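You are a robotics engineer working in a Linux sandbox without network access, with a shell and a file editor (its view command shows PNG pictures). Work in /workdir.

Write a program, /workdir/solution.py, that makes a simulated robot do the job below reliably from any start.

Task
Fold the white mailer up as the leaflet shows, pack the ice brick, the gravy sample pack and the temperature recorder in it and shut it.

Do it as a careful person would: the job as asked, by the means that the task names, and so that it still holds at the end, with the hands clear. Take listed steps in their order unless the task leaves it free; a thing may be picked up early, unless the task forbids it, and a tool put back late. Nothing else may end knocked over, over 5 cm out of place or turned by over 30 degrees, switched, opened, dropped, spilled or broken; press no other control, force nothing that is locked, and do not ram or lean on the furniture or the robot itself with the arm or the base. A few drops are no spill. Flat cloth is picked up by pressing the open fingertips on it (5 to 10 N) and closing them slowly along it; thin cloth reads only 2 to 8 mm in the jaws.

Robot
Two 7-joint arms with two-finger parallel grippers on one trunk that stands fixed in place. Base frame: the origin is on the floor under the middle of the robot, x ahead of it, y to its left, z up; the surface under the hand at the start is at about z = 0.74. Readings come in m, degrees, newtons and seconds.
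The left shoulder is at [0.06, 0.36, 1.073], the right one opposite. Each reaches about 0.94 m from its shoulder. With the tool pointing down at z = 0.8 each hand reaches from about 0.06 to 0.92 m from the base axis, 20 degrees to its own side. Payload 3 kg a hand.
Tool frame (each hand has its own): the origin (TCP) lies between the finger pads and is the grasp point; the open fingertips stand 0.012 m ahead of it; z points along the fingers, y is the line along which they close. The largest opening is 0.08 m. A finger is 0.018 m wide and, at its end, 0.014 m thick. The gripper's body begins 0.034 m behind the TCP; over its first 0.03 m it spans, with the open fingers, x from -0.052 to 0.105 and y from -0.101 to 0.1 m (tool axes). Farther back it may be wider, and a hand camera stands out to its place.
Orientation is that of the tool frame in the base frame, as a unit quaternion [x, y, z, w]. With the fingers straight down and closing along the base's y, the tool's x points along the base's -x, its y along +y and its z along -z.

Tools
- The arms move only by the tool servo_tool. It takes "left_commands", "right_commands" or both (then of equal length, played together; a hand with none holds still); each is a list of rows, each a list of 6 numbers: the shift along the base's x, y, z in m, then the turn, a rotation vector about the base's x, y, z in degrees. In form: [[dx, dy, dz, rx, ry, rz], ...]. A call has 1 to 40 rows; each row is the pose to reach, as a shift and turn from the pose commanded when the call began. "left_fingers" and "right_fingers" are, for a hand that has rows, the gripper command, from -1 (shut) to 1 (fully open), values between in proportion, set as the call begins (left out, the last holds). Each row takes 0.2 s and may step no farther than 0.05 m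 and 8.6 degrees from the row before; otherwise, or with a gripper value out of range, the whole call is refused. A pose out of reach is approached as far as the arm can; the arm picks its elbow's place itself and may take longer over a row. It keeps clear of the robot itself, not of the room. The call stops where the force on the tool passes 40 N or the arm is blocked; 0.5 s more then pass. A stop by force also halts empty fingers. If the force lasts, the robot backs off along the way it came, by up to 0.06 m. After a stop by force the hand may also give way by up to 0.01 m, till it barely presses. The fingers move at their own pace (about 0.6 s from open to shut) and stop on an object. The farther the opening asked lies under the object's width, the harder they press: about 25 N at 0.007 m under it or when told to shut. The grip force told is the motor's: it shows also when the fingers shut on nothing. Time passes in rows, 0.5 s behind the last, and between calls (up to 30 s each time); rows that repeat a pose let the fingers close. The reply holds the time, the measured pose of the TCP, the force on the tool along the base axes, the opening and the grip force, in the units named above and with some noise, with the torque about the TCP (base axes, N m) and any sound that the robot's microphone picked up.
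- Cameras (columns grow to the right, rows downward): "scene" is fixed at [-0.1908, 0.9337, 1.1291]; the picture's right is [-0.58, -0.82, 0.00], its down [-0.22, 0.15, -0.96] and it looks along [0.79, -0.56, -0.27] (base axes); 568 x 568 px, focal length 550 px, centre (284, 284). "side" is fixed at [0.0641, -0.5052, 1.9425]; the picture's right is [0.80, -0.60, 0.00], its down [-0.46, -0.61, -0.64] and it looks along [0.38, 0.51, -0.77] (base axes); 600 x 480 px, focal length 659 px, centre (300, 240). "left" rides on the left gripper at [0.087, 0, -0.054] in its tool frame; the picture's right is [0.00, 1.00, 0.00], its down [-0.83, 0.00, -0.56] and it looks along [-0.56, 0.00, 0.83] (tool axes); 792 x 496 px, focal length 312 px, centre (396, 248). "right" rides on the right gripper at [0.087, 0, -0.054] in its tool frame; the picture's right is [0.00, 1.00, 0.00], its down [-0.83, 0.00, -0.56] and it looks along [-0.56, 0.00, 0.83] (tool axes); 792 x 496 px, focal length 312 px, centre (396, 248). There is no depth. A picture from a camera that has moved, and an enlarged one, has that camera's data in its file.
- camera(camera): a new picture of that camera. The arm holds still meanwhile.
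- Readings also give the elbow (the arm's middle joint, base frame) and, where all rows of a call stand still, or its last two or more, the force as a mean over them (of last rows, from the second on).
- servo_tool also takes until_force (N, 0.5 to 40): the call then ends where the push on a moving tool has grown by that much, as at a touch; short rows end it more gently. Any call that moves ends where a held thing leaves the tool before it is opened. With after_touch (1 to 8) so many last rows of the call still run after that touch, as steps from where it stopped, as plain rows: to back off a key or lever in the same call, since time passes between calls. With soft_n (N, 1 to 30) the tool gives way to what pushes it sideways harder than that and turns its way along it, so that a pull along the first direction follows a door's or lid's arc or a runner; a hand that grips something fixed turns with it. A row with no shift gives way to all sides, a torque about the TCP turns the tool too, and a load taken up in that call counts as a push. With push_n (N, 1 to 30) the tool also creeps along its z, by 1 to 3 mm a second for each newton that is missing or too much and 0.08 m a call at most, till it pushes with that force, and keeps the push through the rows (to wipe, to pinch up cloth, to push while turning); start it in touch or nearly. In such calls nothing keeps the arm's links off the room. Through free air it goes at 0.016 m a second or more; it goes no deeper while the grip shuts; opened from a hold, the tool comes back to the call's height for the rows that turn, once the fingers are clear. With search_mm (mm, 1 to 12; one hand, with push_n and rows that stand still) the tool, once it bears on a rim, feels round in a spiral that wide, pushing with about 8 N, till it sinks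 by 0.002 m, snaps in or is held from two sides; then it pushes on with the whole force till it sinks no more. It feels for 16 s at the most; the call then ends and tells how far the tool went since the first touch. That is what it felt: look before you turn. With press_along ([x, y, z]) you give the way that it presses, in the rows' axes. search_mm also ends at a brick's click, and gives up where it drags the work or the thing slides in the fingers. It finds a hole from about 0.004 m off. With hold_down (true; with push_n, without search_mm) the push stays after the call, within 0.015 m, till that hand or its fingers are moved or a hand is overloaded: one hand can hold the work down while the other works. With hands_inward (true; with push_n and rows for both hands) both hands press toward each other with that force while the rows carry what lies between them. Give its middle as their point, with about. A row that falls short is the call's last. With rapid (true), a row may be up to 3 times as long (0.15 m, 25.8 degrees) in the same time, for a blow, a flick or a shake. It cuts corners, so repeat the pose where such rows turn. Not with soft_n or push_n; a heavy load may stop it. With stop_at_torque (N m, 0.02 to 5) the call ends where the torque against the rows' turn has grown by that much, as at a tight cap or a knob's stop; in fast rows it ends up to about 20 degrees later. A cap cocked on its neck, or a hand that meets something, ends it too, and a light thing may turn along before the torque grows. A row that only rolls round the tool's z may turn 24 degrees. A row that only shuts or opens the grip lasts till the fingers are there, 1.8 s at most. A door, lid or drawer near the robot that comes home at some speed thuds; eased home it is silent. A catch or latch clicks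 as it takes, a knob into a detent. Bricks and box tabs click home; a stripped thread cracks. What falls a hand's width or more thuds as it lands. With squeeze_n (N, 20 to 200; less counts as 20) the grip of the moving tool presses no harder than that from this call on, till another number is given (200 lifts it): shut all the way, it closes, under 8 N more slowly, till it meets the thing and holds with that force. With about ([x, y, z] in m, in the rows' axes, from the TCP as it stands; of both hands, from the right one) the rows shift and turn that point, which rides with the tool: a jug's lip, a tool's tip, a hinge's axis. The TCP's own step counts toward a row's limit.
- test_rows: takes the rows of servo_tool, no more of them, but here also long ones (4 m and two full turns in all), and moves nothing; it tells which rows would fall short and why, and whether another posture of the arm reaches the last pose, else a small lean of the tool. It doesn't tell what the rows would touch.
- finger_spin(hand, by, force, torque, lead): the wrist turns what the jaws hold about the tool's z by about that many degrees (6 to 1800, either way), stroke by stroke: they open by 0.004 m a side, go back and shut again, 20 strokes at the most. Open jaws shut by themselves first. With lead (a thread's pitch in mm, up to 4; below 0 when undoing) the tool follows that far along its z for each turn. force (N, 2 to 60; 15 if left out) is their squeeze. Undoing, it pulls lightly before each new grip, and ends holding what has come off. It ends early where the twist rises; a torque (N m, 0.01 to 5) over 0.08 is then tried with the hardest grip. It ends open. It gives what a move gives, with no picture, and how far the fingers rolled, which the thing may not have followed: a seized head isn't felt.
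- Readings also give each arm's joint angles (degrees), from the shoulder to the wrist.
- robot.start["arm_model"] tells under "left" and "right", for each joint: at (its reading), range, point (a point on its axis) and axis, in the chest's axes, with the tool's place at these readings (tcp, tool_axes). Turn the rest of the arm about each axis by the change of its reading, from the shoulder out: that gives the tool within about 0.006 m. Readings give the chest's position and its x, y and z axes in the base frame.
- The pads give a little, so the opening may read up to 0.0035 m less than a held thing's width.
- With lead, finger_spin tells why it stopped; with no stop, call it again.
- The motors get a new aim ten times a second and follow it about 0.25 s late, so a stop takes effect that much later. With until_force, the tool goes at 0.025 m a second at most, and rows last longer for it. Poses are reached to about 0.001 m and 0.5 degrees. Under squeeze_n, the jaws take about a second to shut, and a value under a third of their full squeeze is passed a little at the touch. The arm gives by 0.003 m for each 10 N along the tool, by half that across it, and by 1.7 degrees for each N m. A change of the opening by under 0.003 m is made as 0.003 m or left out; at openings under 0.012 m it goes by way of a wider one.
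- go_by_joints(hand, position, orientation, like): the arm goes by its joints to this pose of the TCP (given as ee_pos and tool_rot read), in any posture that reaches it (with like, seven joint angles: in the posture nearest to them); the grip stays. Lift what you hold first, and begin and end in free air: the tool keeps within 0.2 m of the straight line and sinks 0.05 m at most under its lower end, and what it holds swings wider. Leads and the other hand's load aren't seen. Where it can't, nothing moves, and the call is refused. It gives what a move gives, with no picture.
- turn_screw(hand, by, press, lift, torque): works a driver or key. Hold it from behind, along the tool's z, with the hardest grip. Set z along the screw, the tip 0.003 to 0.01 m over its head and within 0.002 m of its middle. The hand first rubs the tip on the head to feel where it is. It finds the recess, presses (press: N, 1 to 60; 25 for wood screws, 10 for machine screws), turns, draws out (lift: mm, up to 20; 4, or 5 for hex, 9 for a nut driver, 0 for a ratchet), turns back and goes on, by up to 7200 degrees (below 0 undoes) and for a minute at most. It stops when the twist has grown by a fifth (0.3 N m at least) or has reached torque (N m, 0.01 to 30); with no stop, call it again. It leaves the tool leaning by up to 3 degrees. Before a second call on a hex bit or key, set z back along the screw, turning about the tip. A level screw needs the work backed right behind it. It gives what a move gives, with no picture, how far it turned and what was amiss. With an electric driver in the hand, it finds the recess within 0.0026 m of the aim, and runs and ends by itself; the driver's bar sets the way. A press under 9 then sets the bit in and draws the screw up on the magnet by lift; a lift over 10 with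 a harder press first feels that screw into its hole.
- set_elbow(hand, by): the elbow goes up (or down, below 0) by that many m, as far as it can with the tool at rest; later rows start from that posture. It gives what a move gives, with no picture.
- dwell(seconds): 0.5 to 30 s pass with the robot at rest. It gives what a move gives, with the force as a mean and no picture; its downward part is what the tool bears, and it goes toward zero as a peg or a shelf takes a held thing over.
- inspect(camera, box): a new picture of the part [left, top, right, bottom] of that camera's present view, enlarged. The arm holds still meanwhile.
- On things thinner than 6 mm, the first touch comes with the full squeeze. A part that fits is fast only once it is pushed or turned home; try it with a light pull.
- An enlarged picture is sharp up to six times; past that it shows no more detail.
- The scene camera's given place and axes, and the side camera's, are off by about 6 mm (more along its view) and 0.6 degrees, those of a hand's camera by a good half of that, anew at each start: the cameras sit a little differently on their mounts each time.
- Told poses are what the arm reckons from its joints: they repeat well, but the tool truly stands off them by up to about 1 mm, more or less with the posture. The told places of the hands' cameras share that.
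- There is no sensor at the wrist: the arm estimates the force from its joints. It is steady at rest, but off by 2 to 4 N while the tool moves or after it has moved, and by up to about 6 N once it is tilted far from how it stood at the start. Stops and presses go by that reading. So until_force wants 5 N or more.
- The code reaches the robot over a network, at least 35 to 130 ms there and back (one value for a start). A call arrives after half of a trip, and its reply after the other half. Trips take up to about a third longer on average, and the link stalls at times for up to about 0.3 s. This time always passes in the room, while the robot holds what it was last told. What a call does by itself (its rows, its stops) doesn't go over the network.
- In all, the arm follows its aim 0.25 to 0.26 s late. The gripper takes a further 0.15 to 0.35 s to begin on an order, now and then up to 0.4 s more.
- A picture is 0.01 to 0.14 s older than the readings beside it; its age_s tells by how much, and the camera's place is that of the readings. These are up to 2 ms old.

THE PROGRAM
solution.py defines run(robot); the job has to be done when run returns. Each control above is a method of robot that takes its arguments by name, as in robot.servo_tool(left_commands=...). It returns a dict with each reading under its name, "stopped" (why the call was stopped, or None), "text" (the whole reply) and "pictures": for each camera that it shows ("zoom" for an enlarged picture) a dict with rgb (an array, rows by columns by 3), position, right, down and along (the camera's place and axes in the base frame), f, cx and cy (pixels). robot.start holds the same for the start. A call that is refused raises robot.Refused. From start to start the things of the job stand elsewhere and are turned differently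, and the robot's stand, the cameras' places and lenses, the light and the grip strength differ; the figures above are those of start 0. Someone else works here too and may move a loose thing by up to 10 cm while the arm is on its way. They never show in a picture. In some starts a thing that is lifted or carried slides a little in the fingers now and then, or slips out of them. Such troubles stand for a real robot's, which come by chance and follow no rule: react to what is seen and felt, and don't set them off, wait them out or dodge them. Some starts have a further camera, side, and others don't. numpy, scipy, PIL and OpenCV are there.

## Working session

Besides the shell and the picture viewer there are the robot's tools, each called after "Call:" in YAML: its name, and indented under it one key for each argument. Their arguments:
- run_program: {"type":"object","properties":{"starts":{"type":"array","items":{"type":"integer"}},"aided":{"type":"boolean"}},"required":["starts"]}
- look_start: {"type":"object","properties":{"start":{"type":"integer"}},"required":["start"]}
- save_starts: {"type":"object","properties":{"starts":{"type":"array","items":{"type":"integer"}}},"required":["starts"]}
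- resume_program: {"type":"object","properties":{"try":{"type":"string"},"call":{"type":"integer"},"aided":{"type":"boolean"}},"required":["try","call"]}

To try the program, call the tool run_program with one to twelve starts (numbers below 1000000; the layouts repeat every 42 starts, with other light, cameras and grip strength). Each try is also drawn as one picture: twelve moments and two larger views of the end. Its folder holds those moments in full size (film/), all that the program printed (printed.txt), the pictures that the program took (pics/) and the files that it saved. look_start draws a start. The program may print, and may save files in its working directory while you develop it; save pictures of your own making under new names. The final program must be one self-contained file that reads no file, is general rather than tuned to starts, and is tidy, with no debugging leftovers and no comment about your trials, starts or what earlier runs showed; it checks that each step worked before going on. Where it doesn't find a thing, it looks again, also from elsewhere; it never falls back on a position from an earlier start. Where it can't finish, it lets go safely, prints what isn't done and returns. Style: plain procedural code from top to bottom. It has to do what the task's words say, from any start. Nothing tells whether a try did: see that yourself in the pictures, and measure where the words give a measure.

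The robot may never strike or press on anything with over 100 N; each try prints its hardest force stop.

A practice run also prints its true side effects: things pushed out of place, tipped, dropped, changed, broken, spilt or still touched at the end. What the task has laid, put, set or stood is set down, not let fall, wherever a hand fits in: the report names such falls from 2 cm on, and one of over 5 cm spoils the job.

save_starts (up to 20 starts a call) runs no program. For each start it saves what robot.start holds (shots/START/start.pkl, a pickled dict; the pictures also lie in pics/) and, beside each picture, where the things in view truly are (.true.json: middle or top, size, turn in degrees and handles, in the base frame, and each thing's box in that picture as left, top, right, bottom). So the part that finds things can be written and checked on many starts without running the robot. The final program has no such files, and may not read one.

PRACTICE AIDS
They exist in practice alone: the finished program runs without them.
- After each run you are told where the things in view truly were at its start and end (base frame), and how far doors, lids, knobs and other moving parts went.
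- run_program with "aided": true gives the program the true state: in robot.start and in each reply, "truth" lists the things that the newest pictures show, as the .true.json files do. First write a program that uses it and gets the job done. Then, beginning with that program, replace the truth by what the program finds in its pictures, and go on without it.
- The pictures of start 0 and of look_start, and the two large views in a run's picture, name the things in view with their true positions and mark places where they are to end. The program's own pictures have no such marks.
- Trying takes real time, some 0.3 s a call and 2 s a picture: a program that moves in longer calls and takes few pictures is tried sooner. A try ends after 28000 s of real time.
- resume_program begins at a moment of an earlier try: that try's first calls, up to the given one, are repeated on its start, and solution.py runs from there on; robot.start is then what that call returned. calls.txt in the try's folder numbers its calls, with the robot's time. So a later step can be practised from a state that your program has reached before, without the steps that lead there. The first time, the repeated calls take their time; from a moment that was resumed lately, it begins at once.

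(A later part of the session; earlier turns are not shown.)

```bash
cd /workdir && wc -l dev/sol.py && sed -n 1,420p dev/sol.py
```

```text
1416 dev/sol.py
"""Folds the white mailer, packs the ice brick, the gravy sample and the recorder in it and shuts it.

Lengths are in mm and angles in degrees. The mailer's frame has its origin on the table under the middle of
its floor, X toward the lid and Y to the left; its place is [x, y, turn] in the base frame. A hand's pose is
[x, y, z, yaw, tilt about x, tilt about y] in the base frame. Card springs back by about 40 %, so each
crease is folded well past the angle that it is to keep and held there for a while.
"""
import re
from types import SimpleNamespace

import cv2
import numpy as np
from scipy.ndimage import map_coordinates
from scipy.optimize import least_squares
from scipy.spatial.transform import Rotation


def V(*values):
    return np.array(values, float)


LEFT, RIGHT = HANDS = ('left', 'right')
SIGN = {LEFT: 1, RIGHT: -1}
OTHER = {LEFT: RIGHT, RIGHT: LEFT}
SHOULDER = {LEFT: V(60, 360), RIGHT: V(60, -360)}
DOWN = Rotation.from_quat([0, 1, 0, 0])
TABLE = 740.0
TIP = 12.6                  # from the TCP to the fingertips
HOME = {hand: V(470, 420 * k, TABLE + 300, -90 * k, 0, 0) for hand, k in SIGN.items()}
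OVERVIEWS = (V(420, -120, TABLE + 400, 0, 0, 0), V(470, -260, TABLE + 380, 20, 0, 0), V(560, -60, TABLE + 380, 0, 0, 0))

HALF_CARD = 1.5
HALF_FLOOR = 58.9           # from the middle of the floor to the creases of the front and the back wall
SIDE_CREASE = 98.3
WALL = 69.0                 # height of the walls
LID = 114.8

# Where the arms reach the mailer well for each part of the work.
CREASE_PLACE = V(520, 160, -50)
PUSH_PLACE = V(525, 140, -65)
SIDE_PLACE = {RIGHT: V(530, 135, 0), LEFT: V(545, -30, 0)}
PACK_PLACE = V(545, 80, 0)

# Each item's size, and its place in the mailer: X, Y and the height that it lies on.
ICE, GRAVY, RECORDER = 'ice brick', 'gravy sample pack', 'temperature recorder'
SIZE = {ICE: V(104, 52, 17), GRAVY: V(85, 52, 17), RECORDER: V(72, 36, 16)}
BERTH = {ICE: V(4, 28, 3), GRAVY: V(3, -28, 3), RECORDER: V(3, 0, 20)}

S = SimpleNamespace()       # what the program knows of the robot and the work


class Setback(Exception):
    """A step went wrong and may be tried again."""


class OutOfReach(Setback):
    """A hand did not get where it was sent."""


class Failure(Exception):
    """The job cannot be finished."""


# ---------------------------------------------------------------- the blank

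def blank_panels():
    """For each panel: its parent, a point on its crease, the crease's axis, its range and its flat outline."""
    def box(x0, x1, y0, y1):
        return [(x0, y0), (x1, y0), (x1, y1), (x0, y1)]

    ear = [(62, 95), (126, 95), (124, 125), (110, 150), (66, 150), (62, 146)]
    wing = [(131, 87), (236, 87), (216, 147), (178, 147), (155, 129), (141, 114), (133, 100)]
    tuck = [(242.7, -83.5), (288, -83.5), (300, -78), (305, -66), (305, 66), (300, 78), (288, 83.5), (242.7, 83.5)]
    panels = {
        'floor': (None, None, None, None, box(-58.9, 58.9, -98.3, 98.3)),
        'front': ('floor', (-58.9, 0), (0, 1), (0, 105), box(-127.7, -58.9, -95, 95)),
        'back': ('floor', (58.9, 0), (0, -1), (0, 110), box(58.9, 127.9, -95, 95)),
        'lid': ('back', (127.9, 0), (0, -1), (-5, 95), box(127.9, 242.7, -87, 87)),
        'tuck': ('lid', (242.7, 0), (0, -1), (0, 110), tuck)}
    for side, k in SIGN.items():
        for name, parent, y, limits, outline in (
                ('outer', 'floor', 98.3, (0, 90), box(-60.5, 60.5, 98.3, 167.3)),
                ('top', f'{side} outer', 167.3, (0, 95), box(-56.5, 56.5, 167.3, 173.8)),
                ('inner', f'{side} top', 173.8, (0, 95), [(-56.5, 173.8), (56.5, 173.8), (54, 242), (-54, 242)]),
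                ('back ear', 'back', 95, (-50, 120), ear),
                ('front ear', 'front', 95, (-20, 120), [(-x, y) for x, y in ear[::-1]]),
                ('wing', 'lid', 87, (0, 125), wing)):
            panels[f'{side} {name}'] = (parent, (0, y * k), (k, 0), limits, [(x, y * k) for x, y in outline[::k]])
    return panels


PANELS = blank_panels()
INDEX = {name: i for i, name in enumerate(PANELS)}


def blank_map():
    """The flat blank as a picture of panel numbers, two pixels to the mm."""
    flat = np.full((1300, 1300), -1, np.int32)
    for name, (*_, outline) in PANELS.items():
        cv2.fillPoly(flat, [np.round(2 * np.array(outline) + 650).astype(np.int32)], INDEX[name])
    return flat


FLAT = blank_map()


def panel_at(xy):
    column, row = np.moveaxis(np.clip(np.round(2 * xy + 650), 0, 1299).astype(int), -1, 0)
    return FLAT[row, column]


def blank_rim():
    """Points along the edges of all panels: the panel, the point, the way along the edge, and whether it is cut."""
    rows = []
    for name, (*_, outline) in PANELS.items():
        corners = np.array(outline, float)
        for a, b in zip(corners, np.roll(corners, -1, 0)):
            length = np.linalg.norm(b - a)
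            count = max(1, round(length / 6))
            rows += [(INDEX[name], *(a + (b - a) * (i + 0.5) / count), *((b - a) / length)) for i in range(count)]
    rows = np.array(rows)
    outward = rows[:, [4, 3]] * [1, -1]
    return SimpleNamespace(panel=rows[:, 0].astype(int), point=rows[:, 1:3], along=rows[:, 3:5], outward=outward,
                           cut=panel_at(rows[:, 1:3] + 0.9 * outward) < 0)


RIM = blank_rim()


def unit(angle):
    return V(np.cos(np.radians(angle)), np.sin(np.radians(angle)))


def turned(xy, angle):
    c, s = unit(angle)
    return np.asarray(xy, float) @ [[c, s], [-s, c]]


def wrap(angle, middle=0.0):
    return (angle - middle + 180) % 360 - 180 + middle


def panel_frames(place, folds):
    """The rotations and origins that take each panel from the flat blank to the base frame."""
    turns = Rotation.from_rotvec([(0, 0, place[2])] + [V(*PANELS[n][2], 0) * folds[n] for n in list(PANELS)[1:]],
                                 degrees=True).as_matrix()
    axes, origins = [turns[0]], [V(place[0], place[1], TABLE + HALF_CARD)]
    for turn, (parent, point, *_) in zip(turns[1:], list(PANELS.values())[1:]):
        crease, i = V(*point, 0), INDEX[parent]
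        axes.append(axes[i] @ turn)
        origins.append(origins[i] + axes[i] @ (crease - turn @ crease))
    return np.array(axes), np.array(origins)


def rim_points(place, folds):
    """The rim's points in the base frame, with the axes of their panels."""
    axes, origins = (a[RIM.panel] for a in panel_frames(place, folds))
    return origins + np.einsum('nij,nj->ni', axes[:, :, :2], RIM.point), axes


def expect(**folds):
    """Notes the angles that these creases should now have; the next look measures them."""
    for name, angle in folds.items():
        S.folds[name] = angle
        S.unsure.add(name)


# ---------------------------------------------------------------- poses

def rotation(q):
    return Rotation.from_rotvec([q[4], q[5], 0], degrees=True) * Rotation.from_euler('z', q[3], degrees=True) * DOWN


def as_pose(position, orientation, near_yaw):
    turn = orientation * DOWN.inv()
    up = turn.apply([0, 0, 1])
    sine = np.hypot(up[0], up[1])
    tilt = V(-up[1], up[0], 0) / max(sine, 1e-9) * np.degrees(np.arctan2(sine, up[2]))
    yaw = (Rotation.from_rotvec(tilt, degrees=True).inv() * turn).as_rotvec(degrees=True)[2]
    return V(*position, wrap(yaw, near_yaw), *tilt[:2])


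def offset(x, y, z=0.0):
    """A shift along the mailer's axes, to be added to a pose."""
    return V(*turned((x, y), S.place[2]), z, 0, 0, 0)


def spot(x, y, z):
    return V(*S.place[:2], TABLE) + offset(x, y, z)[:3]


def in_mailer(point):
    return turned(point[:2] - S.place[:2], -S.place[2])


def pose(hand, x, y, z, camera, lean=0.0, toward=0.0, at=(0, 0, 0)):
    """The pose that has the tool's point `at` on (x, y, z) of the mailer's frame.

    Upright, the hand has its camera toward the direction `camera`; then its wrist leans to the direction `toward`.
    """
    q = V(*spot(x, y, z), wrap(S.place[2] + camera + 180, -60 * SIGN[hand]), *(lean * unit(S.place[2] + toward + 90)))
    q[:3] -= rotation(q).apply(at)
    return q


def level(hand, toward, lean, x=0.0, y=0.0, z=0.0):
    """A nearly level hand with its camera on top, its wrist toward a direction and its fingertips on (x, y, z)."""
    return pose(hand, x, y, z, toward + 180, lean, toward, (0, 0, TIP))


def touching(q, panel, x, y, folds, gap=0.0, off=0.0):
    """Pose q, shifted till its fingertips touch the outer face of a panel at the point (x, y) of the flat blank."""
    axes, origin = (a[INDEX[panel]] for a in panel_frames(S.place, {**S.folds, **folds}))
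    normal = -axes[:, 2]
    corners = rotation(q).apply([(a, b * (gap / 2 + 14), TIP) for a in (-9, 9) for b in (-1, 1)])
    middle = corners.mean(0)
    stand_off = HALF_CARD + off - ((corners - middle) @ normal).min()
    return V(*(origin + axes @ V(x, y, 0) - middle + normal * stand_off), *q[3:])


def swung(q, centre, turn):
    """Pose q, turned about a point by a rotation vector given in the mailer's axes."""
    turn = Rotation.from_rotvec(offset(*turn)[:3], degrees=True)
    return as_pose(centre + turn.apply(q[:3] - centre), turn * rotation(q), q[3])


# ---------------------------------------------------------------- moving

def measured(hand):
    return as_pose(1000 * np.array(S.reply[f'{hand}_ee_pos']), Rotation.from_quat(S.reply[f'{hand}_tool_rot']),
                   S.pose[hand][3])


def opening(hand):
    return 1000 * S.reply[f'{hand}_finger_gap']


def force(hand):
    return np.array(S.reply[f'{hand}_contact_force'], float)


def note(reply):
    S.reply = reply
    S.clicks += sum(line.count('click') for line in reply['text'].split('\n') if line.startswith('heard'))


def dwell(seconds):
    note(S.robot.dwell(seconds=seconds))


def rows_for(hand, poses):
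    start = S.pose[hand]
    back = rotation(start).inv()
    return [[float(v) for v in (*((q - start)[:3] / 1000), *(rotation(q) * back).as_rotvec(degrees=True))] for q in poses]


def in_steps(ways, step, turn):
    """Splits the hands' ways, which are played together, into steps of at most that length and turn."""
    steps = {hand: [S.pose[hand]] for hand in ways}
    for i in range(max(map(len, ways.values()))):
        legs = {hand: (steps[hand][-1], way[min(i, len(way) - 1)]) for hand, way in ways.items()}
        count = max(max(np.linalg.norm((b - a)[:3]) / step, np.linalg.norm((b - a)[3:]) / turn) for a, b in legs.values())
        for hand, (a, b) in legs.items():
            steps[hand] += list(np.linspace(a, b, max(1, int(np.ceil(count - 1e-6))) + 1)[1:])
    return {hand: poses[1:] for hand, poses in steps.items()}


def move(ways, gaps=None, step=40.0, turn=8.0, rest=0, **options):
    """Takes the hands through their lists of poses. Returns False where a touch that was asked for ended the move."""
    steps = {hand: poses + poses[-1:] * rest for hand, poses in in_steps(ways, step, turn).items()}
    fingers = {f'{hand}_fingers': gap / 40 - 1 for hand, gap in (gaps or {}).items() if gap is not None}
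    while any(steps.values()):
        rows = {f'{hand}_commands': rows_for(hand, poses[:40]) for hand, poses in steps.items()}
        note(S.robot.servo_tool(**rows, **fingers, **options))
        stopped = S.reply['stopped']
        if stopped:
            for hand in HANDS if 'limit' in stopped else steps:
                S.pose[hand] = measured(hand)
            if 'held thing' in stopped:
                row = int(re.search(r'row (\d+)', stopped)[1])
                steps = in_steps({hand: poses[row - 1:] for hand, poses in steps.items()}, step, turn)
                continue
            if 'until_force' in options and 'limit' not in stopped:
                return False
            raise Setback(stopped)
        for hand, poses in steps.items():
            S.pose[hand], steps[hand] = poses[:40][-1], poses[40:]
        for hand in steps:
            if f'{hand} hand out of reach' in S.reply['text']:
                miss, S.pose[hand] = measured(hand) - S.pose[hand], measured(hand)
                if np.linalg.norm(miss[:3]) > 6 or np.linalg.norm(miss[3:]) > 5:
                    raise OutOfReach(f'the {hand} hand cannot get there')
                steps = in_steps(steps, step, turn) if steps[hand] else steps
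    return True


def go(hand, way, gap=None, **options):
    return move({hand: np.atleast_2d(way)}, {hand: gap}, **options)


def jaws(hand, gap):
    go(hand, S.pose[hand], gap, rest=4)


def raised(q, height):
    return V(q[0], q[1], max(q[2], TABLE + height), *q[3:])


def travel(hand, q, gap=None, height=150.0, **options):
    """Goes up to a safe height, across, and down onto q, the last part slowly."""
    height = max(height, S.pose[hand][2] - TABLE, q[2] - TABLE)
    near = raised(q, min(height, q[2] - TABLE + 25))
    way = [raised(S.pose[hand], height), raised(q, height)] + [near + (q - near) * t for t in (0, 0.4, 0.7, 0.9, 1)]
    go(hand, way, gap, **options)


def visit(hand, q, gap=None):
    """Rises, then goes straight to a pose in free air."""
    if np.abs(q - S.pose[hand]).max() > 0.1 or (gap is not None and abs(gap - opening(hand)) > 3):
        go(hand, [raised(S.pose[hand], q[2] - TABLE), q], gap, rest=1)


def can_reach(hand, poses):
    way = [raised(poses[0], 200), *poses]
    return 'fall short' not in S.robot.test_rows(**{f'{hand}_commands': rows_for(hand, way)})['text']


def press(hand, x, y, camera, lean, toward, newtons, preload=0.0, height=150.0):
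    """Holds the card down at (x, y) with the open fingertips, pushing it toward the front by the preload only."""
    def standing(z):
        q = pose(hand, x, y, z, camera, lean, toward)
        corners = rotation(q).apply([(a, b, TIP) for a in (-9, 9) for b in (-54, 54)])
        q[:3] -= corners[corners[:, 2] < corners[:, 2].min() + 0.05].mean(0)
        return q

    travel(hand, standing(11), 80, height, rest=2)
    idle = force(hand)
    S.job[hand] = 'press'
    go(hand, standing(1.5), step=2)
    # A pressing arm also pushes away from its shoulder: slant the press against that, then trim what is left.
    outward = S.pose[hand][:2] - SHOULDER[hand]
    wanted = preload * unit(S.place[2] + 180)
    slant = (wanted - 0.25 * newtons * outward / np.linalg.norm(outward)) / 26
    go(hand, S.pose[hand], rest=7, push_n=newtons, press_along=[*map(float, slant), -1])
    trim = (wanted + (force(hand) - idle)[:2]) / 3
    go(hand, S.pose[hand] + V(*trim, 0, 0, 0, 0), step=0.7, rest=4, push_n=newtons, hold_down=True, press_along=[0, 0, -1])
    S.pose[hand] = measured(hand)


def unpress(hand):
    go(hand, [S.pose[hand] + offset(0, 0, z) for z in (12, 30)], step=5, rest=2)
    S.pose[hand] = measured(hand)
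    S.job[hand] = None


def withdraw():
    """Lets go of everything, backs both hands away along their fingers and takes them home."""
    for hand in sorted(HANDS, key=lambda h: S.job[h] is not None):
        for _ in range(3):
            try:
                if S.job[hand] in SIZE:
                    set_down(hand)
                elif S.job[hand] == 'press':
                    unpress(hand)
                elif S.job[hand] == 'front':
                    release_front(hand)
                elif S.job[hand] == 'side':
                    release_side(hand)
                else:
                    jaws(hand, 40 if 1.5 < opening(hand) < 40 else None)
                    back = rotation(S.pose[hand]).apply([0, 0, -1]) * np.clip(TABLE + 290 - S.pose[hand][2], 0, 90)
                    go(hand, S.pose[hand] + V(*back, 0, 0, 0), step=15)
                visit(hand, HOME[hand])
                break
            except Setback:
                S.job[hand] = None


# ---------------------------------------------------------------- pictures

def camera_frame(view):
    """The place and the axes of a picture's camera, corrected by how it was found to sit on its mount."""
    mount = S.mount[view.hand]
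    return view.position + mount[:3] @ view.axes, Rotation.from_rotvec(mount[3:], degrees=True).as_matrix() @ view.axes


def project(view, points):
    eye, axes = camera_frame(view)
    local = (points - eye) @ axes.T
    return view.centre + view.focal * local[..., :2] / np.maximum(local[..., 2:], 1.0)


def rays(view, pixels):
    return np.c_[(pixels - view.centre) / view.focal, np.ones(len(pixels))] @ camera_frame(view)[1]


def on_level(view, pixels, height):
    """Where the rays through these pixels meet the level at a height over the table."""
    eye, directions = camera_frame(view)[0], rays(view, pixels)
    return eye[:2] + directions[:, :2] * (TABLE + height - eye[2]) / np.minimum(directions[:, 2:], -1e-3)


def sample(image, pixels, outside=np.nan):
    return map_coordinates(image, [pixels[..., 1], pixels[..., 0]], order=1, cval=outside)


def table_grid(xs, ys):
    return np.stack(np.meshgrid(xs, ys, [TABLE], indexing='ij'), -1)[:, :, 0]


def robot_mask(view):
    """The part of a picture that the camera's own fingers and the other arm may hide."""
    eye, axes = camera_frame(view)
    mask = np.zeros(view.rgb.shape[:2], np.uint8)
    for hand in HANDS:
        q, half = measured(hand), opening(hand) / 2
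        balls = [(0, k * (half + y), z, r) for k in (-1, 1) for y, z, r in ((7, 4, 14), (10, -9, 14), (16, -22, 16), (22, -34, 18))]
        if hand != view.hand:
            balls += [(0, y, z, 34) for y in range(-80, 81, 32) for z in (-56, -85)] + [(87, 0, -54, 24), (-42, 0, -62, 24)]
            balls += [(0, 0, z, 65) for z in (-140, -190, -240)]
```

```bash
cd /workdir; ls dev runs | head -150
```

```text
dev:
arm.py
base.py
body.py
body_pack.py
dry.py
ev.py
geom0.py
kin.py
last.sh
lib.py
lib_071.py
mk.sh
model.py
mont.py
rect0.py
s_f.py
s_f2.py
show.sh
sol.py
vt0.py

runs:
002_start0
003_start0
004_start0
005_start0
006_start0
007_start0
008_start13
009_start13
010_start13
011_start13
012_start13
013_start13
014_start13
015_start13
016_start13
017_start13
018_start13
019_start13
020_start13
021_start13
022_start7
023_start7
024_start7
025_start7
026_start13
027_start13
028_start7
029_start7
030_start7
031_start7
032_start13
033_start3
034_start3
035_start3
036_start3
037_start3
038_start3
039_start3
040_start3
041_start3
042_start3
043_start3
044_start3
045_start3
046_start3
047_start3
048_start3
049_start3
050_start3
051_start3
052_start3
053_start3
054_start3
055_start3
056_start3
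057_start3
058_start3
059_start3
060_start3
061_start3
062_start3
063_start3
064_start3
065_start3
066_start3
067_start3
068_start3
069_start3
070_start3
071_start3
```

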